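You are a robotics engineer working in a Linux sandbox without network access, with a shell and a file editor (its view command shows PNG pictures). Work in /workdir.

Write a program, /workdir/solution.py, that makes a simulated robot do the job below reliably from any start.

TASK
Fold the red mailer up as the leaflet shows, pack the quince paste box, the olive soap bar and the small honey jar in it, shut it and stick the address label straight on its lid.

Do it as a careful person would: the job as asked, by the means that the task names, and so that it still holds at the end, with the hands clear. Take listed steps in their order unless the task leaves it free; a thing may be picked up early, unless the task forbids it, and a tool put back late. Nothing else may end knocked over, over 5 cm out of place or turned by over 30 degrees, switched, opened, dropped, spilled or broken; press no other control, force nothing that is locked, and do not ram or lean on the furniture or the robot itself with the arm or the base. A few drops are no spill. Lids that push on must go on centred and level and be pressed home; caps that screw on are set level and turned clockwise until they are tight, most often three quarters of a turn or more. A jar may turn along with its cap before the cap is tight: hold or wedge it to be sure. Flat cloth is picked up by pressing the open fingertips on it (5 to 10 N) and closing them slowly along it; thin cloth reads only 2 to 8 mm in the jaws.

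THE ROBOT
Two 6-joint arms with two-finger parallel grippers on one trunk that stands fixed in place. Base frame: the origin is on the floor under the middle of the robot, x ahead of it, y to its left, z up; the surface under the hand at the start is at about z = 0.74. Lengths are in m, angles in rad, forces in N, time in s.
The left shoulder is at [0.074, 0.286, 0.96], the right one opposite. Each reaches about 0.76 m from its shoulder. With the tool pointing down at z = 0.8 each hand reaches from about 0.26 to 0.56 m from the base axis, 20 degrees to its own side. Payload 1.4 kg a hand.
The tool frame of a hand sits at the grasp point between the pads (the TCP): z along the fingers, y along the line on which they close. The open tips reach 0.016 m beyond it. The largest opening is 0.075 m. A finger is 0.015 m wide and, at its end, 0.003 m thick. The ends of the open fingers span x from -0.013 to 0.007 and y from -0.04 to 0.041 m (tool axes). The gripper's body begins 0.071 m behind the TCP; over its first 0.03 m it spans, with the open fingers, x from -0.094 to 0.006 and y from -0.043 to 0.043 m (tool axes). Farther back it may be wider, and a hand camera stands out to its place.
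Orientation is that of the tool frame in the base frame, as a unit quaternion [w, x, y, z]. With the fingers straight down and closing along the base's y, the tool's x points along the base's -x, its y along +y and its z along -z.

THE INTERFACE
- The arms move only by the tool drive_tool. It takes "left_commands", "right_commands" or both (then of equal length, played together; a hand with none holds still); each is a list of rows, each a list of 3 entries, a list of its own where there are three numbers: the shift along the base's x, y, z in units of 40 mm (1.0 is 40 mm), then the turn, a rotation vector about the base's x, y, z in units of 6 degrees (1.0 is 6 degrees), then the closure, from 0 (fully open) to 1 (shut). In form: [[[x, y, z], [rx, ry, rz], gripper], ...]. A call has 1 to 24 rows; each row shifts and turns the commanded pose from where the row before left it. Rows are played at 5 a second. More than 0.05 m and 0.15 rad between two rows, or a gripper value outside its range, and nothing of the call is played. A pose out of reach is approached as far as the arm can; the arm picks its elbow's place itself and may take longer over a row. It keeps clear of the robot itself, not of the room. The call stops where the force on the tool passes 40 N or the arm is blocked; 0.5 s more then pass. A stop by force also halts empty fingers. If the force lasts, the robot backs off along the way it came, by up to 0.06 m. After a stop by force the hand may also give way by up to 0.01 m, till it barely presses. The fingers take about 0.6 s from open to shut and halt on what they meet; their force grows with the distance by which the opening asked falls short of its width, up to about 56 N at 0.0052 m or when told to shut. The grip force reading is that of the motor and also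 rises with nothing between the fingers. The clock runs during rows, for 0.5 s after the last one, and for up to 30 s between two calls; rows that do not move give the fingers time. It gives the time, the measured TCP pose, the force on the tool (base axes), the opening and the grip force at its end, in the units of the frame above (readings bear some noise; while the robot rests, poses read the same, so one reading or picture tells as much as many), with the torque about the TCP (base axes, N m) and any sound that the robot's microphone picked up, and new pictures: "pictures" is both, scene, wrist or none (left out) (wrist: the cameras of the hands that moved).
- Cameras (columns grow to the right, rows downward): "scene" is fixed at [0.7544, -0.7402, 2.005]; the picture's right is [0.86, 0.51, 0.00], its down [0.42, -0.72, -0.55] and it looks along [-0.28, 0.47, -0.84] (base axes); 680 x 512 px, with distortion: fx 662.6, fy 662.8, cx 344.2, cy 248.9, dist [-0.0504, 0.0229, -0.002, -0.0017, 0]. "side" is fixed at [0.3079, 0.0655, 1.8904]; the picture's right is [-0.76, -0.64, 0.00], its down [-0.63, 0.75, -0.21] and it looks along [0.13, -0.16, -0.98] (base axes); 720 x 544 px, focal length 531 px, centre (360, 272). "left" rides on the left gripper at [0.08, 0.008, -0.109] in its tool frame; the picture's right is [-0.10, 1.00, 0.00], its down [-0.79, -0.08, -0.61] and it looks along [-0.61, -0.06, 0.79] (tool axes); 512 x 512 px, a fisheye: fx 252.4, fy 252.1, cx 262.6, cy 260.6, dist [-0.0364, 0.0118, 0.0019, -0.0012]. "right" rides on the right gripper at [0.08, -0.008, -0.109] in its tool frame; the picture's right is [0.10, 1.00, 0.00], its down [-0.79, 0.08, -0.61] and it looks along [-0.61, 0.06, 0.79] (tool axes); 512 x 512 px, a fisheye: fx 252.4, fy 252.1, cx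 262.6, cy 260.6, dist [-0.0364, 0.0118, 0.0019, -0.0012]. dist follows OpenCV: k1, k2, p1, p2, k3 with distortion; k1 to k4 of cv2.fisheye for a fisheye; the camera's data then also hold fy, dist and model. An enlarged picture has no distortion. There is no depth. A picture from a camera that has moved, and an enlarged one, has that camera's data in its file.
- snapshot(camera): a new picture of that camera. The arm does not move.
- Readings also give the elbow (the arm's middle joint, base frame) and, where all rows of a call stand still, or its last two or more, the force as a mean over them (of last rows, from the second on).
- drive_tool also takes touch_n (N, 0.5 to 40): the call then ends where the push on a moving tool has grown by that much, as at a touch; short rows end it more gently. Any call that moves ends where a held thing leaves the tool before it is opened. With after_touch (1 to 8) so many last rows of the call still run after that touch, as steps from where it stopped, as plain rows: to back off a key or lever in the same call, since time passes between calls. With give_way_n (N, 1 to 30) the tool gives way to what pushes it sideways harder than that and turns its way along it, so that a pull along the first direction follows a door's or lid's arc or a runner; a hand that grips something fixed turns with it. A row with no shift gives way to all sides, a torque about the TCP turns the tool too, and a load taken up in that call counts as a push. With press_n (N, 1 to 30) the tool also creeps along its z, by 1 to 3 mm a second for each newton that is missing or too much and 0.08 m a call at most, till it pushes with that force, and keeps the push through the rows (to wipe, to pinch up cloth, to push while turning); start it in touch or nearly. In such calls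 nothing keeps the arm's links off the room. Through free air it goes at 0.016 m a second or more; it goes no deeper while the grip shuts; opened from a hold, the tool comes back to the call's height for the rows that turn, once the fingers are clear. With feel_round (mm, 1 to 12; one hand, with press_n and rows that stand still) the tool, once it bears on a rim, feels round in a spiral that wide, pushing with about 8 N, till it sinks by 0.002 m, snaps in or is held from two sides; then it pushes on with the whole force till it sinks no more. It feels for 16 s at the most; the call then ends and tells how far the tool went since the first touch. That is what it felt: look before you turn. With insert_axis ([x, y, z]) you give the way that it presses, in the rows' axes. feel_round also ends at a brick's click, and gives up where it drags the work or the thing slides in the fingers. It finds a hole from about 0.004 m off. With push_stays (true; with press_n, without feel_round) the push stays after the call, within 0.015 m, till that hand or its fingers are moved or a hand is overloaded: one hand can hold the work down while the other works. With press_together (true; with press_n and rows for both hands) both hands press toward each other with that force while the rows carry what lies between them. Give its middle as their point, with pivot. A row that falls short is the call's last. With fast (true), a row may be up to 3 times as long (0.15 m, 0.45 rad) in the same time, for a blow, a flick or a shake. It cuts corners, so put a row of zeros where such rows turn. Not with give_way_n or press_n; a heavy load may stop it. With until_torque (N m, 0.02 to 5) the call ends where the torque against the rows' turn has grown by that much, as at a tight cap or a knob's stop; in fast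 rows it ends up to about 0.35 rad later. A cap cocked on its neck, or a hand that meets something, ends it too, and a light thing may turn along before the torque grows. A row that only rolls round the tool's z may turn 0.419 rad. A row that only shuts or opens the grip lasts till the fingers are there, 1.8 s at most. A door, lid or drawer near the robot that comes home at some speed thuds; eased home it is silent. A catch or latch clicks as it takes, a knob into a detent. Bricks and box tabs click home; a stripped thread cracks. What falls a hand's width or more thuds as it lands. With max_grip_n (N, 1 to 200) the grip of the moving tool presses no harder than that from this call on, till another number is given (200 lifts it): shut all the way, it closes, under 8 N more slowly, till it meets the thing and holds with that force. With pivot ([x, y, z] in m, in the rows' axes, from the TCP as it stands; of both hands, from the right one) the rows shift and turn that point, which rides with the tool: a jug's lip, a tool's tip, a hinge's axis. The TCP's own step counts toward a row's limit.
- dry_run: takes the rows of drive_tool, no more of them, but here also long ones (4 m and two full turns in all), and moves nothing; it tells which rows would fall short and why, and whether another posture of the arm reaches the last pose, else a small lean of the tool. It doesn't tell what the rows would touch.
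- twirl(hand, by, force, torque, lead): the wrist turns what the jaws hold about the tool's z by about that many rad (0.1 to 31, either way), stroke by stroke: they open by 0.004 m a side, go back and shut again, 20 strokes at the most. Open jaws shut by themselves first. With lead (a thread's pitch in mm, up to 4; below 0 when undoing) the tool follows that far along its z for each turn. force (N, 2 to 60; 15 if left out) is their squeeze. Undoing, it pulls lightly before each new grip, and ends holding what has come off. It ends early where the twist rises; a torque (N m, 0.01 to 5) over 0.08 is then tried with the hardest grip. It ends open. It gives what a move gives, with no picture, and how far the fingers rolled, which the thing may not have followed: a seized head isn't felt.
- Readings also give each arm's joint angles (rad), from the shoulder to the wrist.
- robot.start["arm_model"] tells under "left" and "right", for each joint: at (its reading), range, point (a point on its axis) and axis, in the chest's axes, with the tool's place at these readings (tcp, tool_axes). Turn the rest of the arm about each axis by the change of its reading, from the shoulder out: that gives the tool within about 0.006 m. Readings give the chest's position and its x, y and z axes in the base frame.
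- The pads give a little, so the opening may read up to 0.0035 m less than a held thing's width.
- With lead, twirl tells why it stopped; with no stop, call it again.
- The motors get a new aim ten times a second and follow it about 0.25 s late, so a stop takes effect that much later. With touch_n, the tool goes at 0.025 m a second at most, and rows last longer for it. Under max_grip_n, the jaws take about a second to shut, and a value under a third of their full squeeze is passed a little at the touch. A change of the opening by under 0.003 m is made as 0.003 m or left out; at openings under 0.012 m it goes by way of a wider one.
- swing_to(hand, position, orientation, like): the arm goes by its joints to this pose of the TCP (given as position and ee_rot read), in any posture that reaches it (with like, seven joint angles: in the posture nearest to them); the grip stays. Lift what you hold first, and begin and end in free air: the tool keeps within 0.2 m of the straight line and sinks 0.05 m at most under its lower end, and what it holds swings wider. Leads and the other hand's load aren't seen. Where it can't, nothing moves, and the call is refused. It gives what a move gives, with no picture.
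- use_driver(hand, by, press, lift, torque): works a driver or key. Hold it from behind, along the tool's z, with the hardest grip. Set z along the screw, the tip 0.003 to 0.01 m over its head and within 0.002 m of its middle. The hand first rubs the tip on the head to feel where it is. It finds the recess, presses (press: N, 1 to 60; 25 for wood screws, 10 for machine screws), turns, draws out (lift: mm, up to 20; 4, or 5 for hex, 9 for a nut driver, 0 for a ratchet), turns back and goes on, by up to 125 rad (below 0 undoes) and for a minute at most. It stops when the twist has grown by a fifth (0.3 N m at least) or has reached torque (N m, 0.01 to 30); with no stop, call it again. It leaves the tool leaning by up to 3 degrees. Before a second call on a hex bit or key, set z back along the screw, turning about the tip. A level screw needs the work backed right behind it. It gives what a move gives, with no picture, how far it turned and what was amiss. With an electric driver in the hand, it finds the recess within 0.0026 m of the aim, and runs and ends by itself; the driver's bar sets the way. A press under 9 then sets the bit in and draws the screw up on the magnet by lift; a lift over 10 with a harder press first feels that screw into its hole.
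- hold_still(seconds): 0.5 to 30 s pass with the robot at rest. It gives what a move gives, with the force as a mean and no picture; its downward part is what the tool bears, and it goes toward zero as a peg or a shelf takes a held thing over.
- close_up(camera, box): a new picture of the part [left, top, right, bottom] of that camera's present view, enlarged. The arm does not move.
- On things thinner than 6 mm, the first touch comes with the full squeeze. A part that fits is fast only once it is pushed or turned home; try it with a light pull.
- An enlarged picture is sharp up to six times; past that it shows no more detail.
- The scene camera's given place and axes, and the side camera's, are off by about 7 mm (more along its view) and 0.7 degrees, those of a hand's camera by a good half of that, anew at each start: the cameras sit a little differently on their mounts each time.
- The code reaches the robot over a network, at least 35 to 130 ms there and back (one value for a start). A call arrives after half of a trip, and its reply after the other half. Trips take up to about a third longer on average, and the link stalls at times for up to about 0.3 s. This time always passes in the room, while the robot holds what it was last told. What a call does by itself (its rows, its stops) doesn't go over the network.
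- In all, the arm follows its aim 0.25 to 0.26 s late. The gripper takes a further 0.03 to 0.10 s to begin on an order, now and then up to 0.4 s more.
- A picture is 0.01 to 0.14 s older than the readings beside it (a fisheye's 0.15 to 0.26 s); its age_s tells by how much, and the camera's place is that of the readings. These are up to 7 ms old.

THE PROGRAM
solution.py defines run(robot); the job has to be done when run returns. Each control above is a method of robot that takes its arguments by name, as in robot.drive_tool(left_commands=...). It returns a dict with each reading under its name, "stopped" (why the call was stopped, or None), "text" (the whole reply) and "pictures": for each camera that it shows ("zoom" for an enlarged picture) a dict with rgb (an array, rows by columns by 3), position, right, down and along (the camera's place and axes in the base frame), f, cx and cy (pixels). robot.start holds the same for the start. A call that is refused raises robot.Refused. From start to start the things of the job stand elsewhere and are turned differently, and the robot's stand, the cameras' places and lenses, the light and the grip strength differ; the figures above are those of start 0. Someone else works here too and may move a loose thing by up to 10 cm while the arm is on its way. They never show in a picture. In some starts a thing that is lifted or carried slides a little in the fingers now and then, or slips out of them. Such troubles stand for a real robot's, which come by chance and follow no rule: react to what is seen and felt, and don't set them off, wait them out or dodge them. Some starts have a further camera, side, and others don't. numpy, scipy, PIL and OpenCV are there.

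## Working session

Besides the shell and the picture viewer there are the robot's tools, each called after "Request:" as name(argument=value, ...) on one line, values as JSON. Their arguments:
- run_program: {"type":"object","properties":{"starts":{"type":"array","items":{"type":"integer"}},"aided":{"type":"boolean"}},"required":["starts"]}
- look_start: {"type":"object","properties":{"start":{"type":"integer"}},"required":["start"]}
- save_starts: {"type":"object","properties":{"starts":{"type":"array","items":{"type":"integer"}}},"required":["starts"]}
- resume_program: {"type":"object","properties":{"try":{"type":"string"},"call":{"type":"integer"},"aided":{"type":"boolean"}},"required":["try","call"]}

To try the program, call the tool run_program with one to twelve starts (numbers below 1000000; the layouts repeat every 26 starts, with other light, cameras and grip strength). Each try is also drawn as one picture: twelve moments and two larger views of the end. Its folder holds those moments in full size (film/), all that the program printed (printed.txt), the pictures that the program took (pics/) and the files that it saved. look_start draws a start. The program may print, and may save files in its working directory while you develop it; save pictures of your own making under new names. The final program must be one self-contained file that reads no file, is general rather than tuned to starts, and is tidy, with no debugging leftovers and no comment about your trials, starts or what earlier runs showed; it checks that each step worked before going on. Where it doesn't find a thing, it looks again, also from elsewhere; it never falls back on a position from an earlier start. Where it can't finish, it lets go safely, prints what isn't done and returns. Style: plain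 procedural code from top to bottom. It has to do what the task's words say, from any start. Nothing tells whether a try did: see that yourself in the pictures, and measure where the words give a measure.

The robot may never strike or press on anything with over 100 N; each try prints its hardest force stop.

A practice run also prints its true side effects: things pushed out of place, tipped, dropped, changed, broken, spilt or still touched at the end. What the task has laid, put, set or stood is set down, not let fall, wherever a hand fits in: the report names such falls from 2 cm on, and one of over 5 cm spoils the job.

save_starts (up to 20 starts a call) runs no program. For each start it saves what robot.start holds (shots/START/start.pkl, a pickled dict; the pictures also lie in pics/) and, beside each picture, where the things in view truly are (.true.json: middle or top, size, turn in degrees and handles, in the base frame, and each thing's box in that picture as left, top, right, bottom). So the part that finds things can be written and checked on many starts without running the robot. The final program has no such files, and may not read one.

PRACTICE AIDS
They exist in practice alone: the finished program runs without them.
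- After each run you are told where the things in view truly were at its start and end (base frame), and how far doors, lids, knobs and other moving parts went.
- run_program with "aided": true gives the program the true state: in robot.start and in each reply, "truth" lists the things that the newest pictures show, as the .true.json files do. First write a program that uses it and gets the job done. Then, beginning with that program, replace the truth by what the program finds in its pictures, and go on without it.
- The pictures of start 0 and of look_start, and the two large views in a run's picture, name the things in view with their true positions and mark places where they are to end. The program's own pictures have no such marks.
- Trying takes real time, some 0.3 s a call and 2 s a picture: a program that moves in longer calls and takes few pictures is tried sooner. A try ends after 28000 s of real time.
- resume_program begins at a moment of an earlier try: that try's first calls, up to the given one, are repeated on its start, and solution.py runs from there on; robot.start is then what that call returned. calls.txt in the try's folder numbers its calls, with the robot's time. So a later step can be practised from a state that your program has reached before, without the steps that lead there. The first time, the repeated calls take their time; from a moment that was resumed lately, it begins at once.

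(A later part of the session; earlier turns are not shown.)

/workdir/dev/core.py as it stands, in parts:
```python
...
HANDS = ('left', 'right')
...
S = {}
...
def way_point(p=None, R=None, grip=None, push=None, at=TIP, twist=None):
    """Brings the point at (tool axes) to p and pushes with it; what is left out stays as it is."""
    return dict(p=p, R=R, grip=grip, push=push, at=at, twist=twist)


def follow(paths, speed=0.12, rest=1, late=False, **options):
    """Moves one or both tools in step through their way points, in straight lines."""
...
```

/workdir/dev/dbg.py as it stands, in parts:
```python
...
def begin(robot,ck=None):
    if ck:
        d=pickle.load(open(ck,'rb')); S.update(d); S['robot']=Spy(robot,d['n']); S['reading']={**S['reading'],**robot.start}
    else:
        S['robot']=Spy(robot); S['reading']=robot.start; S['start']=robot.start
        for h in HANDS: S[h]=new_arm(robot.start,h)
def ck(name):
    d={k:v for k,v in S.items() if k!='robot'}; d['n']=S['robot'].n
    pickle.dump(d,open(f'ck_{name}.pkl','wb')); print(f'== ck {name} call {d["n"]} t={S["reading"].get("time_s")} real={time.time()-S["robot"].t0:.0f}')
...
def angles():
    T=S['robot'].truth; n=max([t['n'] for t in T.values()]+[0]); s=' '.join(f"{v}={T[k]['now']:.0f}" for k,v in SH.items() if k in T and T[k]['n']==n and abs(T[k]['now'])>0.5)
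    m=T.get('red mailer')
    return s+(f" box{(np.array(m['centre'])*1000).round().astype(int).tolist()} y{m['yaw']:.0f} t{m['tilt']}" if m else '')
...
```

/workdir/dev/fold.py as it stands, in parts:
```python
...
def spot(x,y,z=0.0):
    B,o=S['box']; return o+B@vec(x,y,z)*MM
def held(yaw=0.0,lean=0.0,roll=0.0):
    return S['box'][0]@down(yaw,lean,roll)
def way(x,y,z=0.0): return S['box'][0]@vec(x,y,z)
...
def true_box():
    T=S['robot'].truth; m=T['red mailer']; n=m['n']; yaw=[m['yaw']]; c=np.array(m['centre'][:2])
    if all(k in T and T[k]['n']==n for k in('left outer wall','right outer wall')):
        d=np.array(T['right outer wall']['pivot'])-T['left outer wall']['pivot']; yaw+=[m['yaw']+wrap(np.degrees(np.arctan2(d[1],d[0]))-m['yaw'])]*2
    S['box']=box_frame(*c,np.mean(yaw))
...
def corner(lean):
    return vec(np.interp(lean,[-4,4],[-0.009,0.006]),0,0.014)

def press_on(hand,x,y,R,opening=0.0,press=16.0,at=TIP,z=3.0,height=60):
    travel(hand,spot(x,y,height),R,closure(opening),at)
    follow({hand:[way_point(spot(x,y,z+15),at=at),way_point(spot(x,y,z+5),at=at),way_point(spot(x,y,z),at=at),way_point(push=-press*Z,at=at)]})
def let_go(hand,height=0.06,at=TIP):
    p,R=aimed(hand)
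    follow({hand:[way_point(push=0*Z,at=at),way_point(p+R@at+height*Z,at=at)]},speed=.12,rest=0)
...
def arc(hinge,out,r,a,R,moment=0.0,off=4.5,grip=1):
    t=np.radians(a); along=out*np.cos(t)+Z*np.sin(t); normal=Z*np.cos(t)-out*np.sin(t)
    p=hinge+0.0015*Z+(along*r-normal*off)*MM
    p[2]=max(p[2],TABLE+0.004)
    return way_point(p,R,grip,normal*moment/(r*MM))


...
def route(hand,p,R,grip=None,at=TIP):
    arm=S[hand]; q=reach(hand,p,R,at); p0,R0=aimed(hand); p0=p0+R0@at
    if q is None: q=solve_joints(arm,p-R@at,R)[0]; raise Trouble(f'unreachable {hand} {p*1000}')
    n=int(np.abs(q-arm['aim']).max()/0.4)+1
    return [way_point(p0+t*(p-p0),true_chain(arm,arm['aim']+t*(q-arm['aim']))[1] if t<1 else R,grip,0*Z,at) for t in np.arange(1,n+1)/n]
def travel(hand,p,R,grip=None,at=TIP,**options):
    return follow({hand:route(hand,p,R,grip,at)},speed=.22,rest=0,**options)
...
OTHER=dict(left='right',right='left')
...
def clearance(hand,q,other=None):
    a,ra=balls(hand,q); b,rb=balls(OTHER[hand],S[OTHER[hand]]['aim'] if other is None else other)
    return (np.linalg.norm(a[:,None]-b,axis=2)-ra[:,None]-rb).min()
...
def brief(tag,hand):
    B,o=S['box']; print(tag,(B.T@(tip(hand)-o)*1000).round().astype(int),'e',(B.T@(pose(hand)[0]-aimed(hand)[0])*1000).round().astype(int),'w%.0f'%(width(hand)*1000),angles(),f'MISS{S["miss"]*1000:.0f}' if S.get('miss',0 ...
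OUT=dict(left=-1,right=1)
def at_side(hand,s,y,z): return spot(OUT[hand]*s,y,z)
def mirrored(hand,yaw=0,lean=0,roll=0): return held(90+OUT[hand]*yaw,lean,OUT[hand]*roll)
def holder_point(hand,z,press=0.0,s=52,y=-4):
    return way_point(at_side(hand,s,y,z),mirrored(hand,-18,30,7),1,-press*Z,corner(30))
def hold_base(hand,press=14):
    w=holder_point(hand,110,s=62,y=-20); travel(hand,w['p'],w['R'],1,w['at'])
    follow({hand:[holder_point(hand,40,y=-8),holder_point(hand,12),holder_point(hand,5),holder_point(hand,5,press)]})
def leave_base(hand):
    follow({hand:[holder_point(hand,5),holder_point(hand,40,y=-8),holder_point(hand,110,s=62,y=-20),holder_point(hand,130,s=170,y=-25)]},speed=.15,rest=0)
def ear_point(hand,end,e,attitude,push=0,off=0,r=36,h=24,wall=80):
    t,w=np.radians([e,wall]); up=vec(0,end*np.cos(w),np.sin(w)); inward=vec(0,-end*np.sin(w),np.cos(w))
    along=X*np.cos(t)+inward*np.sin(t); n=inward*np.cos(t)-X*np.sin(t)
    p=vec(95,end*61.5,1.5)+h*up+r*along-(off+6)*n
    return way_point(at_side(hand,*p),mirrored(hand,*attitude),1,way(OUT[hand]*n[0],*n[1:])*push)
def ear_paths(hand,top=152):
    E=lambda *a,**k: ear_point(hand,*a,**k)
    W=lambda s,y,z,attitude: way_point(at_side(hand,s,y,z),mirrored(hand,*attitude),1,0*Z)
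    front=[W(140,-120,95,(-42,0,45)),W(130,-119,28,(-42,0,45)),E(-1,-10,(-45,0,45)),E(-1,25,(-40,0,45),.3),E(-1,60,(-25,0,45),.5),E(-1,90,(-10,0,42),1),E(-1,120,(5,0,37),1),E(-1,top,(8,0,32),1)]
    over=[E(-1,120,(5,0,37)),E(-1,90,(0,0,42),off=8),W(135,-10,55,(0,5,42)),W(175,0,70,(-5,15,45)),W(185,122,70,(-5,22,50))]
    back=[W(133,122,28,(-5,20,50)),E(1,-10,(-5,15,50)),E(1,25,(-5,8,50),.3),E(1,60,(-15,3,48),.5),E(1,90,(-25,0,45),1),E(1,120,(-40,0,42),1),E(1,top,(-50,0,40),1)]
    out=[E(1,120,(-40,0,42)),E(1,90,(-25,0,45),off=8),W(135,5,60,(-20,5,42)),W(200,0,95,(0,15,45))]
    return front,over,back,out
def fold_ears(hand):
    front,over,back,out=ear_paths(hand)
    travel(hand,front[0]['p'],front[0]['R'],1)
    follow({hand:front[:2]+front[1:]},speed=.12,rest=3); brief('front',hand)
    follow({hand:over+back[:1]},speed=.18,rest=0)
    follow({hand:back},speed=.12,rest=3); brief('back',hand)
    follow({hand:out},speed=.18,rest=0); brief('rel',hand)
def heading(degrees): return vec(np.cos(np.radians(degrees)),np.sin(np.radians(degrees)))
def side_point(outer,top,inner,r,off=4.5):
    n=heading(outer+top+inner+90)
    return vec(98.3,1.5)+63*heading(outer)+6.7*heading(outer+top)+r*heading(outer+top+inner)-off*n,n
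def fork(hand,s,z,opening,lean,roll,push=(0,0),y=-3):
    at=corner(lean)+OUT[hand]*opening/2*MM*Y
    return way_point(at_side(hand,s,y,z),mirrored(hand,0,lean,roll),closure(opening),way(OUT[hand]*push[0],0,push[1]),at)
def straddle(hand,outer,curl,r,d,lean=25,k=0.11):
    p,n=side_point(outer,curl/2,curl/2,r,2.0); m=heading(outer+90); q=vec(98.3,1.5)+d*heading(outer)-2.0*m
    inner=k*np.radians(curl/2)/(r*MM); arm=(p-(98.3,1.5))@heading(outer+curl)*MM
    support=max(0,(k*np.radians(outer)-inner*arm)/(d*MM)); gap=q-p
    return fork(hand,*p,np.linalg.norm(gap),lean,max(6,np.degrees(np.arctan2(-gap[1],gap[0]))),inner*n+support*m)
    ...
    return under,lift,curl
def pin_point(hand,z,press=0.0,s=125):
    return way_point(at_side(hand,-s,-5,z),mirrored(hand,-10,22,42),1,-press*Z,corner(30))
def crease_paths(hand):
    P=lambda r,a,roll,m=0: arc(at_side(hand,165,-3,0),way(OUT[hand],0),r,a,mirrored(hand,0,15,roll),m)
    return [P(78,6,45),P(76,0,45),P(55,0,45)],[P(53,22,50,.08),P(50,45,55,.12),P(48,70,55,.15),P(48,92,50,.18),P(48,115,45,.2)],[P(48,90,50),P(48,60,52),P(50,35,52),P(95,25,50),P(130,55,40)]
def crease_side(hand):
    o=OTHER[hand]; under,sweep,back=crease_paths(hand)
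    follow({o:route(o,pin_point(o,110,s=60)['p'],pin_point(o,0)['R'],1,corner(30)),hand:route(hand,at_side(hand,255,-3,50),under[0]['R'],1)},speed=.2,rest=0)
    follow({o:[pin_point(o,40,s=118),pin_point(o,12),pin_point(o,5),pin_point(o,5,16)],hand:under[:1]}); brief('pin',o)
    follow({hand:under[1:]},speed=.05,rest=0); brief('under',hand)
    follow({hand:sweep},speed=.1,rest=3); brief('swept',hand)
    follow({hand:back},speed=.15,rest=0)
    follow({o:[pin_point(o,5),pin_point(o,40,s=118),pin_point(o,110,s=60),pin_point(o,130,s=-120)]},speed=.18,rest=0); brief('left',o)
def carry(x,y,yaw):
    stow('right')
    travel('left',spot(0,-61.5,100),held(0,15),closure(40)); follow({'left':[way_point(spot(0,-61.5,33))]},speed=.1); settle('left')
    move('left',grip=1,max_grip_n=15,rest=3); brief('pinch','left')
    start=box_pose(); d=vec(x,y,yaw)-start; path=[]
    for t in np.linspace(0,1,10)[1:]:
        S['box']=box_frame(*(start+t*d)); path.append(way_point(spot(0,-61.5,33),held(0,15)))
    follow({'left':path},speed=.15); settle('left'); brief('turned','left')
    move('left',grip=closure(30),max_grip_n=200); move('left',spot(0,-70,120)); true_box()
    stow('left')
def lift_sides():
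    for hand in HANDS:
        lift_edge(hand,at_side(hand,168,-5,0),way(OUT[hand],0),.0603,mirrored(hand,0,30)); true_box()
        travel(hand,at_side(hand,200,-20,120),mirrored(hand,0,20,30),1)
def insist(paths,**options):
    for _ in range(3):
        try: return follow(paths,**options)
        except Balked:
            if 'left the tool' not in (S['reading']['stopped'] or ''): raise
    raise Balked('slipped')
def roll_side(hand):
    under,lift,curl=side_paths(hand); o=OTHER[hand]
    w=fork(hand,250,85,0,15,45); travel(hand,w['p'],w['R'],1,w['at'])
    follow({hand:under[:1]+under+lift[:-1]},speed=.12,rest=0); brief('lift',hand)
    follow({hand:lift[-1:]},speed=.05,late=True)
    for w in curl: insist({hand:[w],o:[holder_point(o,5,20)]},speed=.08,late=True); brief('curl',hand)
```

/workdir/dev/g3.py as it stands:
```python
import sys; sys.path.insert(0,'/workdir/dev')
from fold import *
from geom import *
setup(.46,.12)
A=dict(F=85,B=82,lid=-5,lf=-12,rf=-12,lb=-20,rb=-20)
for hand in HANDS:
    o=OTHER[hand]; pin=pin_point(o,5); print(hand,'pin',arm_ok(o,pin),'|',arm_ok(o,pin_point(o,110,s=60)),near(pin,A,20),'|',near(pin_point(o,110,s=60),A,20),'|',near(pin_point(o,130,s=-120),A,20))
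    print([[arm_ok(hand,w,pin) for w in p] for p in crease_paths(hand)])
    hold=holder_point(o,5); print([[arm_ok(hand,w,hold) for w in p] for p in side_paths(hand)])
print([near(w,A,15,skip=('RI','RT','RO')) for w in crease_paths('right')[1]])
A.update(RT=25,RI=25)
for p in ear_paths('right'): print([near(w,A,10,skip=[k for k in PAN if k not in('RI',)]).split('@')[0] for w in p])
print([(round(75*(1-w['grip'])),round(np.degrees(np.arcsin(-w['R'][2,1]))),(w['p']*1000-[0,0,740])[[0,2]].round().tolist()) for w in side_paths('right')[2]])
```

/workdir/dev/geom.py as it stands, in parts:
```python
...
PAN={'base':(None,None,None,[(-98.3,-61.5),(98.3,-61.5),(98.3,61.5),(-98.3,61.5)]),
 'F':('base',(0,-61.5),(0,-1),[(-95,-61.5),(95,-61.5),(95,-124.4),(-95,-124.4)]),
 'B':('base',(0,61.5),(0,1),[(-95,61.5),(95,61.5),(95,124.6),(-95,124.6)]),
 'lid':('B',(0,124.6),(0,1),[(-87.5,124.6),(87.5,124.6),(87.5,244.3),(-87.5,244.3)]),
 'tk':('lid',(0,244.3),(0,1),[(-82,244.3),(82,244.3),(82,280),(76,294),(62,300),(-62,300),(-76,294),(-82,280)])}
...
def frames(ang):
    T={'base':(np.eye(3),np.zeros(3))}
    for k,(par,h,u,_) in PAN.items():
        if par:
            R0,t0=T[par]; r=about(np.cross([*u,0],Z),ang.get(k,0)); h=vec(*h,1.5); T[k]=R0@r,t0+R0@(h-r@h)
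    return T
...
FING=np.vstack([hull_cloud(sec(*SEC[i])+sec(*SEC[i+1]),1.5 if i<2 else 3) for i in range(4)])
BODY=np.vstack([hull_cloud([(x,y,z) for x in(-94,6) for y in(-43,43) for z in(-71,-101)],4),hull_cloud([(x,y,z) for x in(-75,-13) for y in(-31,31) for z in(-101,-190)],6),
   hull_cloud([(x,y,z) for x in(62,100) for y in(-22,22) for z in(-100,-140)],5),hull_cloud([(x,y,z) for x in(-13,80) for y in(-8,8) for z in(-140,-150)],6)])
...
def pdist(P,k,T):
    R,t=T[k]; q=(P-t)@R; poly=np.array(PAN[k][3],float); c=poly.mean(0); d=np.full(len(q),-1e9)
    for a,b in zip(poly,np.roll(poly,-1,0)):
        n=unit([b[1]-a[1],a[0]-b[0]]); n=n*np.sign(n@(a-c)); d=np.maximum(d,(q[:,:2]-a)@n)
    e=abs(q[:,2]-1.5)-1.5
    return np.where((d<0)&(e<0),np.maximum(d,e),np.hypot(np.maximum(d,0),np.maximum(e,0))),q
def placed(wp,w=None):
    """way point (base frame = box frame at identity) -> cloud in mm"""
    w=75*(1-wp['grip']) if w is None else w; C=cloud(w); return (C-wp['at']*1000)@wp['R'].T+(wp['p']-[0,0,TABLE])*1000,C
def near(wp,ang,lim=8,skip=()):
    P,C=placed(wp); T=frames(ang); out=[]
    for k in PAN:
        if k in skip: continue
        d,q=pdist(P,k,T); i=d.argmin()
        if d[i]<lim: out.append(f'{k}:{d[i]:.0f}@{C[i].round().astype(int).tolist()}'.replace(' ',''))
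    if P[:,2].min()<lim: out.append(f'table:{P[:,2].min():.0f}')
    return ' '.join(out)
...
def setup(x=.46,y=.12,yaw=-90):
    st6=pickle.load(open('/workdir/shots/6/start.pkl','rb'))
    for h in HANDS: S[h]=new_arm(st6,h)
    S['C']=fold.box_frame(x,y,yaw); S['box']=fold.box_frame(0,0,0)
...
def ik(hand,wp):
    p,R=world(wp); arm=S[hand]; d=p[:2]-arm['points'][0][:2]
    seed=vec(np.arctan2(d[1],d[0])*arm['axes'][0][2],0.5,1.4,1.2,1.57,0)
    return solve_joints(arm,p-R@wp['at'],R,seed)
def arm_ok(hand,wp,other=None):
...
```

```bash
cd /workdir; python3 - <<'E'
s=open('dev/fold.py').read()
s=s.replace("at_side(hand,-s,-5,z),mirrored(hand,-10,22,42)","at_side(hand,-s,0,z),mirrored(hand,0,15,38)")
s=s.replace("r=36,h=24,wall=80","r=36,h=26,wall=78").replace("E(-1,25,(-40,0,45),.3)","E(-1,25,(-42,0,40),.3)").replace("E(-1,60,(-25,0,45),.5)","E(-1,60,(-25,0,40),.5)")
s=s.replace("W(133,122,28,(-5,20,50)),E(1,-10,(-5,15,50)),E(1,25,(-5,8,50),.3),E(1,60,(-15,3,48),.5),E(1,90,(-25,0,45),1)","W(133,122,30,(-5,20,47)),E(1,-10,(-2,13,44)),E(1,25,(-2,8,42),.3),E(1,60,(-12,3,42),.5),E(1,90,(-25,0,43),1)")
open('dev/fold.py','w').write(s)
E
cat >> dev/g3.py <<'E'
for hand in HANDS: print([[arm_ok(hand,w,holder_point(OTHER[hand],5)) for w in p] for p in ear_paths(hand)])
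print([near(w,A,12,skip=('rb','RI','rf')) for w in ear_paths('right')[2]])
E
python3 dev/g3.py
cat > solution.py <<'E'
import sys
sys.path.insert(0,'/workdir/dev')
from fold import *
@main
def run(robot):
    begin(robot,'/workdir/runs/040_start6/ck_e.pkl'); true_box()
    for hand in HANDS: crease_side(hand); true_box()
    ck('e2')
    hold_base('right'); true_box(); fold_ears('left'); leave_base('right')
    hold_base('left',press=20); true_box(); fold_ears('right'); true_box()
    ck('f')
    hand='right'; roll_side(hand)
    ck('g')
    insist({hand:[fork(hand,91,28,9,25,4,(-4,0))],'left':[holder_point('left',5,20)]},speed=.05,rest=3,pictures='wrist'); brief('pinch',hand)
E
```

```text
left pin  MISS5 |  base:15@[6,-8,-6] F:15@[62,-22,-100] B:-1@[-84,-19,-53] lid:-1@[-94,-28,-76] lb:13@[-75,12,-46] lw:1@[-86,19,-51] LO:0@[6,-3,14] table:3 | lid:12@[-97,-20,-55] tk:14@[-97,-4,-55] | 
[['', '', ''], ['', '', '', '', ' arms30'], ['', '', '', '', '']]
[['', ''], ['', '', '', '', ''], ['', '', '', ' arms28', ' arms30']]
right pin  |  base:15@[6,8,-6] F:15@[62,22,-100] B:-1@[-84,19,-53] lid:-1@[-90,-18,-52] rb:13@[-75,-12,-46] rw:1@[-86,-19,-51] RO:0@[6,3,14] table:3 | lid:12@[-97,20,-55] tk:14@[-97,4,-55] | 
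[['', '', ''], ['', '', '', '', ' arms28'], ['', '', '', '', '']]
[['', ''], ['', '', '', '', ''], ['', '', '', ' arms28', ' arms31']]
['table:14', '', '', '', '']
['', '', '', 'RI:7', '', '', '', '']
['', '', '', '', '']
['', 'RI:6', '', '', '', '', '']
['', '', '', '']
[(61, -60, [81.0, 88.0]), (52, -31, [61.0, 66.0]), (41, -12, [63.0, 46.0]), (29, -6, [73.0, 33.0]), (19, -6, [83.0, 29.0])]
[[' cam218', ' cam219', '', '', '', '', '', ' arms36'], ['', '', '', '', ''], ['', '', '', '', '', '', ''], ['', '', '', '']]
[[' cam218', ' cam219', '', '', '', '', '', ' arms36'], ['', '', '', '', ''], ['', '', '', '', '', '', ''], ['', '', '', '']]
['', '', '', '', '', '', 'B:12@[-33,10,-15] rw:3@[-82,43,-71]']
```

```bash
cd /workdir; cat > dev/g4.py <<'E'
import sys; sys.path.insert(0,'/workdir/dev')
from fold import *
from geom import *
import geom
setup(.46,.12)
geom.FING=geom.FING[::6]; geom.BODY=geom.BODY[::4]
W={h:ik(h,arc(at_side(h,165,-3,0),way(OUT[h],0),48,115,mirrored(h,0,15,54)))[0] for h in HANDS}
T=frames(dict(F=85,B=84,lid=-5,lf=-12,rf=-12,lb=-20,rb=-20,LT=57,LI=57,RT=57,RI=57))
def score(x,show=False):
    s,y,yaw,lean,roll=x; out=[]
    for o in HANDS:
        hold=way_point(at_side(o,-s,y,5),mirrored(o,yaw,lean,roll),1,at=corner(30)); q,miss=ik(o,hold)
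        out+=[clearance(OTHER[o],W[OTHER[o]],q)*1000-12,np.degrees(np.minimum(q-S[o]['low'],S[o]['high']-q).min())-miss*1e3]
    P,C=placed(hold); out+=[min(pdist(P,k,T)[0].min() for k in PAN if k not in('base','LO','RO'))]
    if show: print(np.round(x),np.round(out))
    return min(out)
from scipy.optimize import minimize
for x0 in([-5,0,22,32],[-15,30,35,25],[5,-30,10,35]):
    r=minimize(lambda x:-score([122,*x]),x0,method='Nelder-Mead',options=dict(maxfev=150,initial_simplex=np.vstack([x0,x0+8*np.eye(4)]))); score([122,*r.x],True)
E
python3 dev/g4.py
```

```text
[122.  -2.  -2.  26.  28.] [14. 68. 14. 18. 14.]
[122.   0.  20.  40.  25.] [18. 62. 18. 43. 18.]
[122. -11.  17.  34.  28.] [19. 65. 19. 40. 18.]
```

```bash
cd /workdir; python3 - <<'E'
s=open('dev/fold.py').read()
s=s.replace("at_side(hand,-s,0,z),mirrored(hand,0,15,38)","at_side(hand,-s,-7,z),mirrored(hand,18,36,27)").replace("press=0.0,s=125","press=0.0,s=123").replace("P(48,92,50,.18),P(48,115,45,.2)","P(48,92,55,.18),P(48,115,54,.2)").replace("[P(48,90,50),P(48,60,52)","[P(48,90,55),P(48,60,55)")
open('dev/fold.py','w').write(s)
E
```

```text
(no output)
```

Request:
resume_program(try="040_start6", call=116, aided=true)

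```text
start 6: the program ran to its end; ended at 341 s after 36 calls; force stops 0; side effects: fp box is still touched; picture: runs/042_start6/film.png
truly, at the start (base frame, m): red mailer middle [0.38, -0.051, 0.741], turned -84.0 degrees; quince paste box middle [0.555, 0.309, 0.749], turned 170.0 degrees; red mailer inside top [0.384, -0.051, 0.743], turned -84.0 degrees; olive soap bar middle [0.338, 0.341, 0.749], turned 68.0 degrees; small honey jar middle [0.404, -0.472, 0.759], turned -104.0 degrees; address label middle [0.532, -0.446, 0.815], turned -114.0 degrees; red mailer left front ear middle [0.276, 0.062, 0.741], turned to -0.0 degrees (shut 90.0, open 0.0); red mailer right inner wall middle [0.4, -0.249, 0.741], turned to 0.0 degrees (shut 90.0, open 0.0); red mailer right wall top middle [0.397, -0.215, 0.741], turned to 0.0 degrees (shut 90.0, open 0.0); red mailer right outer wall middle [0.393, -0.18, 0.741], turned to 0.0 degrees (shut 90.0, open 0.0); red mailer right front ear middle [0.301, -0.182, 0.741], turned to -0.0 degrees (shut 90.0, open 0.0); red mailer left outer wall middle [0.367, 0.078, 0.741], turned to 0.0 degrees (shut 90.0, open 0.0); red mailer left wall top middle [0.363, 0.113, 0.741], turned to 0.0 degrees (shut 90.0, open 0.0); red mailer left inner wall middle [0.36, 0.147, 0.741], turned to 0.0 degrees (shut 90.0, open 0.0); red mailer front wall middle [0.288, -0.06, 0.741], turned to 0.0 degrees (shut 90.0, open 0.0); red mailer right back ear middle [0.484, -0.163, 0.741], turned to 0.0 degrees (shut 90.0, open 0.0)
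truly, at the end (base frame, m): red mailer middle [0.462, 0.014, 0.741], turned -78.0 degrees; quince paste box middle [0.555, 0.309, 0.749], turned 170.0 degrees; red mailer inside top [0.466, 0.015, 0.743], turned -78.0 degrees; olive soap bar middle [0.338, 0.341, 0.749], turned 68.0 degrees; small honey jar middle [0.404, -0.472, 0.759], turned -104.0 degrees; address label middle [0.532, -0.446, 0.815], turned -114.0 degrees; red mailer right front ear middle [0.439, -0.09, 0.778], turned to 84.7 degrees (shut 90.0, open 0.0); red mailer right back ear middle [0.523, -0.077, 0.776], turned to 73.5 degrees (shut 90.0, open 0.0); red mailer left outer wall middle [0.434, 0.142, 0.742], turned to 0.6 degrees (shut 90.0, open 0.0); red mailer right outer wall middle [0.489, -0.113, 0.741], turned to -0.0 degrees (shut 90.0, open 0.0); red mailer left front ear middle [0.382, 0.118, 0.775], turned to 32.6 degrees (shut 90.0, open 0.0); red mailer left back ear middle [0.516, 0.147, 0.769], turned to -31.1 degrees (shut 90.0, open 0.0); red mailer back wall middle [0.527, 0.029, 0.773], turned to 80.1 degrees (shut 90.0, open 0.0); red mailer front wall middle [0.393, 0.0, 0.771], turned to 73.1 degrees (shut 90.0, open 0.0); red mailer left wall top middle [0.427, 0.176, 0.743], turned to 8.3 degrees (shut 90.0, open 0.0); red mailer right wall top middle [0.496, -0.146, 0.743], turned to 24.1 degrees (shut 90.0, open 0.0)
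truly, parts that move: red mailer left front ear turns from 90 (shut) to 0 (open) degrees: -0 at the start, -11.8 to 67.4 on the way, 32.6 at the end; red mailer right inner wall turns from 90 (shut) to 0 (open) degrees: 0 at the start, 0 to 63.1 on the way, 25.4 at the end; red mailer right wall top turns from 90 (shut) to 0 (open) degrees: 0 at the start, 0 to 63.7 on the way, 24.1 at the end; red mailer right outer wall turns from 90 (shut) to 0 (open) degrees: 0 at the start, 0 to 0.2 on the way, -0 at the end; red mailer right front ear turns from 90 (shut) to 0 (open) degrees: -0 at the start, -11.8 to 163.8 on the way, 84.7 at the end; red mailer left outer wall turns from 90 (shut) to 0 (open) degrees: 0 at the start, 0 to 6.6 on the way, 0.6 at the end; red mailer left wall top turns from 90 (shut) to 0 (open) degrees: 0 at the start, -0.2 to 22.4 on the way, 8.3 at the end; red mailer left inner wall turns from 90 (shut) to 0 (open) degrees: 0 at the start, 0 to 109.8 on the way, 55.6 at the end
pin [-114   -3    2] e [ 8 -3 -7] w0 F=85 B=75 lf=-12 rf=-12 lb=-20 LI=17 lid=-7 box[470, 29, 742] y-90 t0 
under [-226    0    6] e [-6  2  2] w0 F=85 B=75 lf=-12 rf=-12 lb=-20 LI=17 lid=-7 box[470, 29, 742] y-90 t0 
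swept [-144  -10   40] e [ 4 -7 -7] w0 F=85 B=75 lf=-12 rf=-12 lb=-20 LT=22 LI=110 lid=-7 box[470, 29, 742] y-90 t0 
left [122   2 132] e [ 1  2 -3] w0 lf=-12 rf=-12 rb=-20 LT=9 LI=56 RI=14 box[471, 30, 741] y-90 t0 
pin [122  -6   3] e [-1 -6 -6] w0 F=85 B=75 lf=-12 rf=-12 rb=-20 RI=14 lid=-7 box[472, 29, 742] y-90 t0 
under [225  -4   2] e [ 5 -1 -2] w0 F=85 B=75 lf=-12 rf=-12 rb=-20 RI=14 lid=-7 box[472, 29, 742] y-90 t0 
swept [145 -10  42] e [-4 -6 -5] w0 F=85 B=75 lf=-12 rf=-12 rb=-20 RT=64 RI=63 lid=-7 box[472, 29, 742] y-90 t0 
left [-121    4  132] e [-1  4 -2] w0 lf=-12 rf=-12 lb=-20 LT=9 LI=56 RT=30 RI=31 box[472, 28, 742] y-90 t0 
== ck e2 call 128 t=273.3 real=33
front [-93 -32  33] e [-26  12   2] w0 F=91 B=75 lf=67 rf=-12 rb=-20 LT=8 LI=55 RT=30 box[489, 19, 741] y-100 t0 
back [-108   75   33] e [-40  29   1] w0 F=77 B=84 rf=-12 lb=-64 rb=-20 LO=7 LT=16 LI=101 lw=-7 box[466, 13, 741] y-83 t0 
rel [-203    9   95] e [-2  8  0] w0 F=77 B=81 rf=-12 lb=-31 rb=-20 LT=8 LI=56 RT=30 lw=-1 box[459, 15, 741] y-78 t0 
front [ 63 -45  26] e [-3  0 -5] w0 F=72 B=81 lf=33 rf=164 lb=-31 LO=1 LT=8 LI=56 RT=30 box[462, 15, 741] y-78 t0 
back [67 44 25] e [ 1 -1 -7] w0 F=72 B=80 lf=33 rf=85 lb=-31 rb=142 LO=1 LT=8 RT=27 box[462, 15, 741] y-78 t0 
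rel [202   2  94] e [2 2 0] w0 F=72 B=80 lf=33 lb=-31 LO=1 LT=8 LI=56 RT=27 RI=30 box[462, 15, 741] y-78 t0 
== ck f call 143 t=323.0 real=94
lift [121   0  94] e [-8 -4 -3] w0 B=80 lf=33 rf=85 lb=-31 rb=74 LO=1 LT=8 RI=30 box[462, 15, 741] y-78 t0 
curl [96 -3 53] e [ -3  -7 -10] w62 B=80 lf=33 rf=85 lb=-31 rb=74 LO=1 LT=8 RT=24 RI=25 box[462, 15, 741] y-78 t0 
curl [81 -1 45] e [ -4  -5 -10] w53 B=80 lf=33 rf=84 lb=-31 rb=74 LO=1 LT=8 RT=24 RI=25 box[462, 15, 741] y-78 t0 
curl [73 -1 41] e [-10  -5  -4] w40 F=72 B=80 lf=33 rf=92 lb=-31 rb=74 LO=1 LT=8 RT=24 box[462, 15, 741] y-78 t0 
curl [66  3 36] e [-21  -2   1] w29 F=73 B=80 lf=33 rf=101 lb=-31 rb=74 LO=1 LT=8 RT=24 box[462, 15, 741] y-78 t0 
curl [62  3 35] e [-29  -1   3] w19 F=73 B=80 lf=33 rf=85 lb=-31 rb=74 LO=1 LT=8 RT=24 box[462, 15, 741] y-78 t0 
== ck g call 151 t=339.6 real=115
pinch [69  5 35] e [-25   0   4] w8 F=73 B=80 lf=33 rf=85 lb=-31 rb=74 LO=1 LT=8 RT=24 box[462, 14, 741] y-78 t0
```

```bash
cd /workdir; python3 - <<'E'
s=open('dev/fold.py').read()
a=s.index('def straddle'); b=s.index('def carry')
s=s[:a]+'''def curl_point(outer,curl,r,off):
    top=np.interp(curl,[0,60,180],[0,12,90]); return side_point(outer,top,curl-top,r,off)
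def straddle(hand,outer,curl,r,d,lean=25):
    p,n=curl_point(outer,curl,r,2.5); m=heading(outer+90); q=vec(98.3,1.5)+d*heading(outer)-3.0*m
    inner=(45+1.0*curl)/r; arm=(p-(98.3,1.5))@heading(outer+curl)
    support=max(0,(170-inner*arm)/d); gap=q-p
    return fork(hand,*p,np.linalg.norm(gap),lean,np.clip(np.degrees(np.arctan2(-gap[1],gap[0])),6,58),inner*n+support*m)
def side_paths(hand):
    F=lambda *a,**k: fork(hand,*a,**k)
    under=[F(241,4,0,15,45),F(220,4,0,15,45)]
    lift=[F(*curl_point(o,c,r,4.5)[0],w,25,roll,curl_point(o,c,r,4.5)[1]*m) for o,c,r,w,roll,m in[(8,20,48,0,50,.5),(25,28,40,0,55,1.2),(45,34,39,0,55,1.2),(65,36,39,0,48,1.3),(66,36,39,64,48,1.3)]]
    curl=[straddle(hand,*x) for x in[(82,40,41,45),(92,52,42,45),(92,75,42,42),(91,100,42,40),(90,125,41,37),(89,150,40,33),(89,168,38,29)]]
    return under,lift,curl
'''+s[b:]
a=s.index('def roll_side')
s=s[:a]+'''def roll_side(hand):
    under,lift,curl=side_paths(hand); o=OTHER[hand]
    w=fork(hand,250,50,0,15,45); travel(hand,w['p'],w['R'],1,w['at']); follow({hand:[fork(hand,243,12,0,15,45)]},speed=.15,rest=0)
    follow({hand:under},speed=.05,rest=0)
    follow({hand:lift[:-1]},speed=.12,rest=0); brief('lift',hand)
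    lag=0*Z
    for w in lift[-1:]+curl:
        insist({hand:[{**w,'p':w['p']+lag}],o:[holder_point(o,5,20)]},speed=.07,late=True)
        e=tip(hand,w['at'])-w['p']; lag=np.clip(lag-0.7*e,-.015,.015); brief(f"curl {(S['box'][0].T@e*1000).round()}",hand)
'''
s=s.replace("def ear_paths(hand,top=152)","def ear_paths(hand,top=150)").replace("E(1,top,(-50,0,40),1)","E(1,top+9,(-50,0,42),1)")
open('dev/fold.py','w').write(s)
E
cat > solution.py <<'E'
import sys
sys.path.insert(0,'/workdir/dev')
from fold import *
@main
def run(robot):
    begin(robot,'/workdir/runs/041_start6/ck_f.pkl'); true_box()
    hand='right'; roll_side(hand)
    ck('g')
    insist({hand:[fork(hand,91,28,9,25,4,(-4,0))],'left':[holder_point('left',5,20)]},speed=.05,rest=3,pictures='wrist'); brief('pinch',hand)
E
```

```text
(no output)
```

Request:
resume_program(try="041_start6", call=131, aided=true)

```text
start 6: the program ran to its end; ended at 310 s after 13 calls; force stops 0; side effects: fp box is still touched; fp box right side is still touched; fp box right inner is still touched; picture: runs/043_start6/film.png
truly, at the start (base frame, m): red mailer middle [0.38, -0.051, 0.741], turned -84.0 degrees; quince paste box middle [0.555, 0.309, 0.749], turned 170.0 degrees; red mailer inside top [0.384, -0.051, 0.743], turned -84.0 degrees; olive soap bar middle [0.338, 0.341, 0.749], turned 68.0 degrees; small honey jar middle [0.404, -0.472, 0.759], turned -104.0 degrees; address label middle [0.532, -0.446, 0.815], turned -114.0 degrees; red mailer left front ear middle [0.276, 0.062, 0.741], turned to -0.0 degrees (shut 90.0, open 0.0); red mailer right inner wall middle [0.4, -0.249, 0.741], turned to 0.0 degrees (shut 90.0, open 0.0); red mailer right wall top middle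 [0.397, -0.215, 0.741], turned to 0.0 degrees (shut 90.0, open 0.0); red mailer right outer wall middle [0.393, -0.18, 0.741], turned to 0.0 degrees (shut 90.0, open 0.0); red mailer right front ear middle [0.301, -0.182, 0.741], turned to -0.0 degrees (shut 90.0, open 0.0); red mailer left outer wall middle [0.367, 0.078, 0.741], turned to 0.0 degrees (shut 90.0, open 0.0); red mailer left wall top middle [0.363, 0.113, 0.741], turned to 0.0 degrees (shut 90.0, open 0.0); red mailer left inner wall middle [0.36, 0.147, 0.741], turned to 0.0 degrees (shut 90.0, open 0.0); red mailer front wall middle [0.288, -0.06, 0.741], turned to 0.0 degrees (shut 90.0, open 0.0); red mailer right back ear middle [0.484, -0.163, 0.741], turned to 0.0 degrees (shut 90.0, open 0.0)
truly, at the end (base frame, m): red mailer middle [0.47, 0.028, 0.741], turned -90.0 degrees; quince paste box middle [0.555, 0.309, 0.749], turned 170.0 degrees; red mailer inside top [0.474, 0.028, 0.743], turned -90.0 degrees; olive soap bar middle [0.338, 0.341, 0.749], turned 68.0 degrees; small honey jar middle [0.404, -0.472, 0.759], turned -104.0 degrees; address label middle [0.532, -0.446, 0.815], turned -114.0 degrees; red mailer right wall top middle [0.471, -0.068, 0.808], turned to 15.2 degrees (shut 90.0, open 0.0); red mailer right inner wall middle [0.471, -0.042, 0.793], turned to 108.5 degrees (shut 90.0, open 0.0); red mailer right outer wall middle [0.471, -0.07, 0.773], turned to 91.0 degrees (shut 90.0, open 0.0); red mailer right front ear middle [0.426, -0.066, 0.779], turned to 92.2 degrees (shut 90.0, open 0.0); red mailer right back ear middle [0.515, -0.066, 0.779], turned to 92.3 degrees (shut 90.0, open 0.0); red mailer left front ear middle [0.425, 0.127, 0.779], turned to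 81.3 degrees (shut 90.0, open 0.0); red mailer left back ear middle [0.515, 0.129, 0.778], turned to 77.1 degrees (shut 90.0, open 0.0); red mailer left outer wall middle [0.47, 0.158, 0.742], turned to 0.0 degrees (shut 90.0, open 0.0); red mailer front wall middle [0.399, 0.028, 0.771], turned to 71.7 degrees (shut 90.0, open 0.0); red mailer back wall middle [0.542, 0.028, 0.772], turned to 72.1 degrees (shut 90.0, open 0.0)
truly, parts that move: red mailer left front ear turns from 90 (shut) to 0 (open) degrees: -0 at the start, -11.8 to 155.6 on the way, 81.3 at the end; red mailer right inner wall turns from 90 (shut) to 0 (open) degrees: 0 at the start, 0 to 108.5 on the way, 108.5 at the end; red mailer right wall top turns from 90 (shut) to 0 (open) degrees: 0 at the start, 0 to 46.2 on the way, 15.2 at the end; red mailer right outer wall turns from 90 (shut) to 0 (open) degrees: 0 at the start, 0 to 95.7 on the way, 91 at the end; red mailer right front ear turns from 90 (shut) to 0 (open) degrees: -0 at the start, -11.8 to 157.8 on the way, 92.2 at the end; red mailer left outer wall turns from 90 (shut) to 0 (open) degrees: 0 at the start, 0 to 0 on the way, 0 at the end; red mailer left wall top turns from 90 (shut) to 0 (open) degrees: 0 at the start, -0.2 to 0 on the way, -0.2 at the end; red mailer left inner wall turns from 90 (shut) to 0 (open) degrees: 0 at the start, 0 to 17 on the way, 17 at the end
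lift [121   5 111] e [-5  1  4] w0 F=72 B=74 lf=81 rf=83 lb=77 rb=81 RO=67 RT=9 RI=26 box[470, 28, 741] y-90 t0 
curl [-2. -2. -3.] [145   2  80] e [-2 -2 -3] w64 F=72 B=74 lf=81 rf=83 lb=77 rb=82 RO=70 RT=6 RI=22 box[470, 28, 741] y-90 t0 
curl [ 2. -3. -7.] [110   1  75] e [ 1 -5 -9] w64 F=72 B=74 lf=81 rf=89 lb=77 rb=89 RO=88 RT=6 RI=22 box[470, 28, 741] y-90 t0 
curl [ 2. -3. -5.] [86  0 69] e [  2  -7 -12] w64 F=72 B=74 lf=81 rf=106 lb=77 rb=109 RO=95 RT=14 RI=32 box[470, 28, 741] y-90 t0 
curl [ 2. -2. -0.] [80  2 65] e [  3  -7 -11] w61 F=72 B=72 lf=81 rf=108 lb=77 rb=108 RO=96 RT=29 RI=35 box[470, 28, 741] y-90 t0 
curl [-0. -1.  4.] [77  3 60] e [ 2 -7 -6] w54 F=72 B=72 lf=81 rf=107 lb=77 rb=107 RO=95 RT=46 RI=40 box[470, 28, 741] y-90 t0 
curl [-5.  1. 11.] [75  5 57] e [-2 -6  3] w44 F=71 B=72 lf=81 rf=103 lb=77 rb=103 RO=94 RT=35 RI=70 box[470, 28, 741] y-90 t0 
curl [-6.  1. 20.] [80  6 54] e [-7 -5 19] w34 F=71 B=72 lf=81 rf=95 lb=77 rb=95 RO=92 RT=21 RI=98 box[470, 28, 741] y-90 t0 
curl [-11.  -1.  23.] [81  3 54] e [-16  -7  36] w30 F=71 B=72 lf=81 rf=93 lb=77 rb=93 RO=91 RT=16 RI=106 box[470, 28, 741] y-90 t0 
== ck g call 143 t=308.0 real=28
pinch [83  5 53] e [-11   1  22] w29 F=72 B=72 lf=81 rf=92 lb=77 rb=92 RO=91 RT=15 RI=108 box[470, 28, 741] y-90 t0
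```

```bash
cd /workdir; cat > solution.py <<'E'
import sys
sys.path.insert(0,'/workdir/dev')
from fold import *
@main
def run(robot):
    begin(robot,'/workdir/runs/032_start6/ck_c.pkl'); true_box()
    follow({'left':route('left',spot(-190,120,160),held(0,25,-10),1)+[way_point(spot(-190,10,120)),way_point(spot(-40,10,100))]},speed=.2,rest=0)
    press_on('left',-40,22,held(0,25,-10),at=corner(25))
    h,u=spot(-25,-61.5),way(0,-1)
    P=lambda r,a,roll,m=0: arc(h,u,r,a,held(0,0,roll),m)
    follow({'right':[way_point(spot(-25,-140,50),held(0,0,45),1),P(75,10,45)]},speed=.15,rest=0)
    follow({'right':[P(73,0,45),P(54,0,45)]},speed=.05,rest=0)
    follow({'right':[P(53,20,50,.1),P(52,40,55,.15),P(52,65,55,.25),P(52,90,55,.3)]},speed=.1)
    for top,t in((140,.5),(140,5),(140,10),(140,25),(155,.5),(155,10),(168,.5),(168,10)):
        follow({'right':[P(52,110,55,.4),P(52,130,55,.45),P(52,top,50,.5)]},speed=.1); a=angles().split(' ')[0]
        S['robot'].hold_still(seconds=t); b=angles().split(' ')[0]
        follow({'right':[P(52,120,50),P(52,90,50),P(52,60,50)]},speed=.15,rest=0); c=angles().split(' ')[0]; S['robot'].hold_still(seconds=3); print(top,t,a,b,c,angles())
        follow({'right':[P(52,90,50)]},rest=0)
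E
```

```text
(no output)
```

Request:
resume_program(try="032_start6", call=70, aided=true)

```text
start 6: the program ran to its end; ended at 293 s after 46 calls; force stops 0; side effects: fp box is still touched; picture: runs/044_start6/film.png
truly, at the start (base frame, m): red mailer middle [0.38, -0.051, 0.741], turned -84.0 degrees; quince paste box middle [0.555, 0.309, 0.749], turned 170.0 degrees; red mailer inside top [0.384, -0.051, 0.743], turned -84.0 degrees; olive soap bar middle [0.338, 0.341, 0.749], turned 68.0 degrees; small honey jar middle [0.404, -0.472, 0.759], turned -104.0 degrees; address label middle [0.532, -0.446, 0.815], turned -114.0 degrees; red mailer left front ear middle [0.276, 0.062, 0.741], turned to -0.0 degrees (shut 90.0, open 0.0); red mailer right inner wall middle [0.4, -0.249, 0.741], turned to 0.0 degrees (shut 90.0, open 0.0); red mailer right wall top middle [0.397, -0.215, 0.741], turned to 0.0 degrees (shut 90.0, open 0.0); red mailer right outer wall middle [0.393, -0.18, 0.741], turned to 0.0 degrees (shut 90.0, open 0.0); red mailer right front ear middle [0.301, -0.182, 0.741], turned to -0.0 degrees (shut 90.0, open 0.0); red mailer left outer wall middle [0.367, 0.078, 0.741], turned to 0.0 degrees (shut 90.0, open 0.0); red mailer left wall top middle [0.363, 0.113, 0.741], turned to 0.0 degrees (shut 90.0, open 0.0); red mailer left inner wall middle [0.36, 0.147, 0.741], turned to 0.0 degrees (shut 90.0, open 0.0); red mailer front wall middle [0.288, -0.06, 0.741], turned to 0.0 degrees (shut 90.0, open 0.0); red mailer right back ear middle [0.484, -0.163, 0.741], turned to 0.0 degrees (shut 90.0, open 0.0)
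truly, at the end (base frame, m): red mailer middle [0.404, -0.053, 0.741], turned -2.0 degrees; quince paste box middle [0.555, 0.309, 0.749], turned 170.0 degrees; red mailer inside top [0.404, -0.049, 0.743], turned -2.0 degrees; olive soap bar middle [0.338, 0.341, 0.749], turned 68.0 degrees; small honey jar middle [0.404, -0.472, 0.759], turned -104.0 degrees; address label middle [0.532, -0.446, 0.815], turned -114.0 degrees; red mailer front wall middle [0.401, -0.111, 0.773], turned to 96.1 degrees (shut 90.0, open 0.0); red mailer back wall middle [0.407, 0.016, 0.772], turned to 76.0 degrees (shut 90.0, open 0.0); red mailer left front ear middle [0.286, -0.126, 0.774], turned to -43.7 degrees (shut 90.0, open 0.0); red mailer left outer wall middle [0.274, -0.048, 0.741], turned to 0.0 degrees (shut 90.0, open 0.0); red mailer left back ear middle [0.287, 0.03, 0.768], turned to -20.9 degrees (shut 90.0, open 0.0); red mailer left wall top middle [0.239, -0.046, 0.741], turned to -0.0 degrees (shut 90.0, open 0.0); red mailer lid middle [0.408, 0.045, 0.859], turned to -7.1 degrees (shut 90.0, open 0.0); red mailer left lid wing middle [0.298, 0.05, 0.859], turned to 0.1 degrees (shut 90.0, open 0.0); red mailer right front ear middle [0.515, -0.135, 0.774], turned to -43.7 degrees (shut 90.0, open 0.0); red mailer left inner wall middle [0.205, -0.045, 0.741], turned to 0.0 degrees (shut 90.0, open 0.0)
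truly, parts that move: red mailer left front ear turns from 90 (shut) to 0 (open) degrees: -0 at the start, -76.7 to -0 on the way, -43.7 at the end; red mailer right inner wall turns from 90 (shut) to 0 (open) degrees: 0 at the start, 0 to 0 on the way, 0 at the end; red mailer right wall top turns from 90 (shut) to 0 (open) degrees: 0 at the start, 0 to 0 on the way, 0 at the end; red mailer right outer wall turns from 90 (shut) to 0 (open) degrees: 0 at the start, 0 to 0 on the way, 0 at the end; red mailer right front ear turns from 90 (shut) to 0 (open) degrees: -0 at the start, -76.7 to -0 on the way, -43.7 at the end; red mailer left outer wall turns from 90 (shut) to 0 (open) degrees: 0 at the start, 0 to 0.2 on the way, 0 at the end; red mailer left wall top turns from 90 (shut) to 0 (open) degrees: 0 at the start, 0 to 0 on the way, -0 at the end; red mailer left inner wall turns from 90 (shut) to 0 (open) degrees: 0 at the start, 0 to 0 on the way, 0 at the end
140 0.5 F=138 F=139 F=75 F=74 B=76 lf=-1 rf=-1 lb=-21 lid=-7 box[403, -54, 741] y-2 t0
140 5 F=139 F=139 F=82 F=82 B=76 lf=-1 rf=-1 lb=-21 lid=-7 box[403, -54, 741] y-2 t0
140 10 F=139 F=140 F=84 F=83 B=76 lf=-1 rf=-1 lb=-21 lid=-7 box[403, -54, 741] y-2 t0
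140 25 F=139 F=140 F=84 F=83 B=76 lf=-1 rf=-1 lb=-21 lid=-7 box[403, -53, 741] y-2 t0
155 0.5 F=144 F=147 F=86 F=85 B=76 lf=-10 rf=-10 lb=-21 lid=-7 box[404, -53, 741] y-2 t0
155 10 F=146 F=156 F=92 F=92 B=76 lf=-31 rf=-31 lb=-21 lid=-7 box[404, -53, 741] y-2 t0
168 0.5 F=158 F=160 F=94 F=94 B=76 lf=-36 rf=-36 lb=-21 lid=-7 box[404, -53, 741] y-2 t0
168 10 F=160 F=160 F=96 F=96 B=76 lf=-44 rf=-44 lb=-21 lid=-7 box[404, -53, 741] y-2 t0
```

```bash
cd /workdir
cat >> dev/fold.py <<'E'
def lid_chain(B,lid,tk,d,roll,m=0):
    p=vec(61.5,1.5)+63*heading(B)+119.7*heading(B+lid)+(55.7-d)*heading(B+lid+tk); n=heading(B+lid+tk+90); p=p-4.5*n
    return way_point(spot(0,p[0],max(p[1],4)),held(0,0,-roll),1,way(0,*n)*m)
def wall_angle(hand,hinge,out):
    d=tip(hand)-hinge-0.0015*Z; return np.degrees(np.arctan2(d[2],d@out)+0.0045/np.hypot(d[2],d@out))
def overbend(hand,hinge,out,R,top=157):
    a=top
    for i in range(7):
        follow({hand:[arc(hinge,out,52,a,R,.7)]},speed=.08,rest=4)
        now=wall_angle(hand,hinge,out); print('  bend',round(a),round(now),angles().split('box')[0]); a=min(a+0.8*(top-now),top+25)
def back_wall():
    press_on('right',0,-35,held(0,0,40),z=5)
    h,u=spot(0,61.5),way(0,1)
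    P=lambda r,a,roll,m=0: arc(h,u,r,a,held(0,0,-roll),m)
    follow({'left':[way_point(spot(0,315,50),held(0,0,-45),1),P(250,3,45)]},speed=.15,rest=0)
    follow({'left':[P(248,0,45),P(230,0,45)]},speed=.05,rest=0)
    follow({'left':[lid_chain(*x) for x in[(5,5,20,14,52,.5),(15,13,22,28,60,1),(35,28,20,28,60,1.5),(55,43,20,28,60,2),(68,53,20,28,55,2)]]},speed=.12,rest=0); brief('s1','left')
    follow({'left':[lid_chain(*x) for x in[(55,43,20,28,60),(35,28,20,28,65),(20,15,18,28,65)]]+[P(130,16,65)]},speed=.2,rest=0)
    follow({'left':[P(52,18,65),P(52,40,65,.15),P(52,65,60,.25),P(52,90,50,.35),P(52,110,42,.5),P(52,130,35,.6)]},speed=.1,rest=0)
    overbend('left',h,u,held(0,0,-30))
    follow({'left':[P(52,115,40),P(52,90,50),P(52,60,60),P(100,40,60)]},speed=.15,rest=0); brief('rel','left')
    let_go('right',.03); true_box()
    travel('right',spot(-25,-140,50),held(0,0,45),1)
def front_wall():
    follow({'left':route('left',spot(-190,120,160),held(0,25,-10),1)+[way_point(spot(-190,10,120)),way_point(spot(-40,10,100))]},speed=.2,rest=0)
    press_on('left',-40,22,held(0,25,-10),at=corner(25)); brief('hold','left')
    h,u=spot(-25,-61.5),way(0,-1)
    P=lambda r,a,roll,m=0: arc(h,u,r,a,held(0,0,roll),m)
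    follow({'right':[way_point(spot(-25,-140,50),held(0,0,45),1),P(75,10,45)]},speed=.15,rest=0)
    follow({'right':[P(73,0,45),P(54,0,45)]},speed=.05,rest=0)
    follow({'right':[P(53,20,50,.1),P(52,40,55,.15),P(52,65,55,.25),P(52,90,55,.3),P(52,110,55,.4),P(52,130,55,.45)]},speed=.1,rest=0)
    overbend('right',h,u,held(0,0,50))
    follow({'right':[P(52,120,50),P(52,90,50),P(60,60,45),P(100,60,45)]},speed=.15,rest=0); brief('rel','right')
    let_go('left',.1); true_box()
E
python3 - <<'E'
s=open('/workdir/dev/fold.py').read()
s=s.replace("W(140,-120,95,(-42,0,45)),W(130,-119,28,(-42,0,45)),E(-1,-10,(-45,0,45))","W(135,-120,95,(-42,0,45)),W(118,-119,28,(-42,0,45)),E(-1,-30,(-45,0,45)),E(-1,-5,(-45,0,43))").replace("W(133,122,30,(-5,20,47)),E(1,-10,(-2,13,44))","W(120,122,30,(-5,20,50)),E(1,-30,(-5,16,48)),E(1,-5,(-2,13,46))").replace("r=36,h=26,wall=78","r=36,h=26,wall=86")
open('/workdir/dev/fold.py','w').write(s)
E
cat > solution.py <<'E'
import sys
sys.path.insert(0,'/workdir/dev')
from fold import *
@main
def run(robot):
    begin(robot,'/workdir/runs/027_start6/ck_b.pkl'); true_box()
    back_wall(); ck('c'); front_wall(); ck('d')
    carry(.465,.03,-90); lift_sides(); ck('e')
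    hold_base('right'); true_box(); fold_ears('left'); leave_base('right')
    hold_base('left',press=20); true_box(); fold_ears('right'); true_box()
    ck('f')
    hand='right'; roll_side(hand)
    ck('g')
    insist({hand:[fork(hand,91,28,9,25,4,(-4,0))],'left':[holder_point('left',5,20)]},speed=.05,rest=3,pictures='wrist'); brief('pinch',hand)
E
```

```text
(no output)
```

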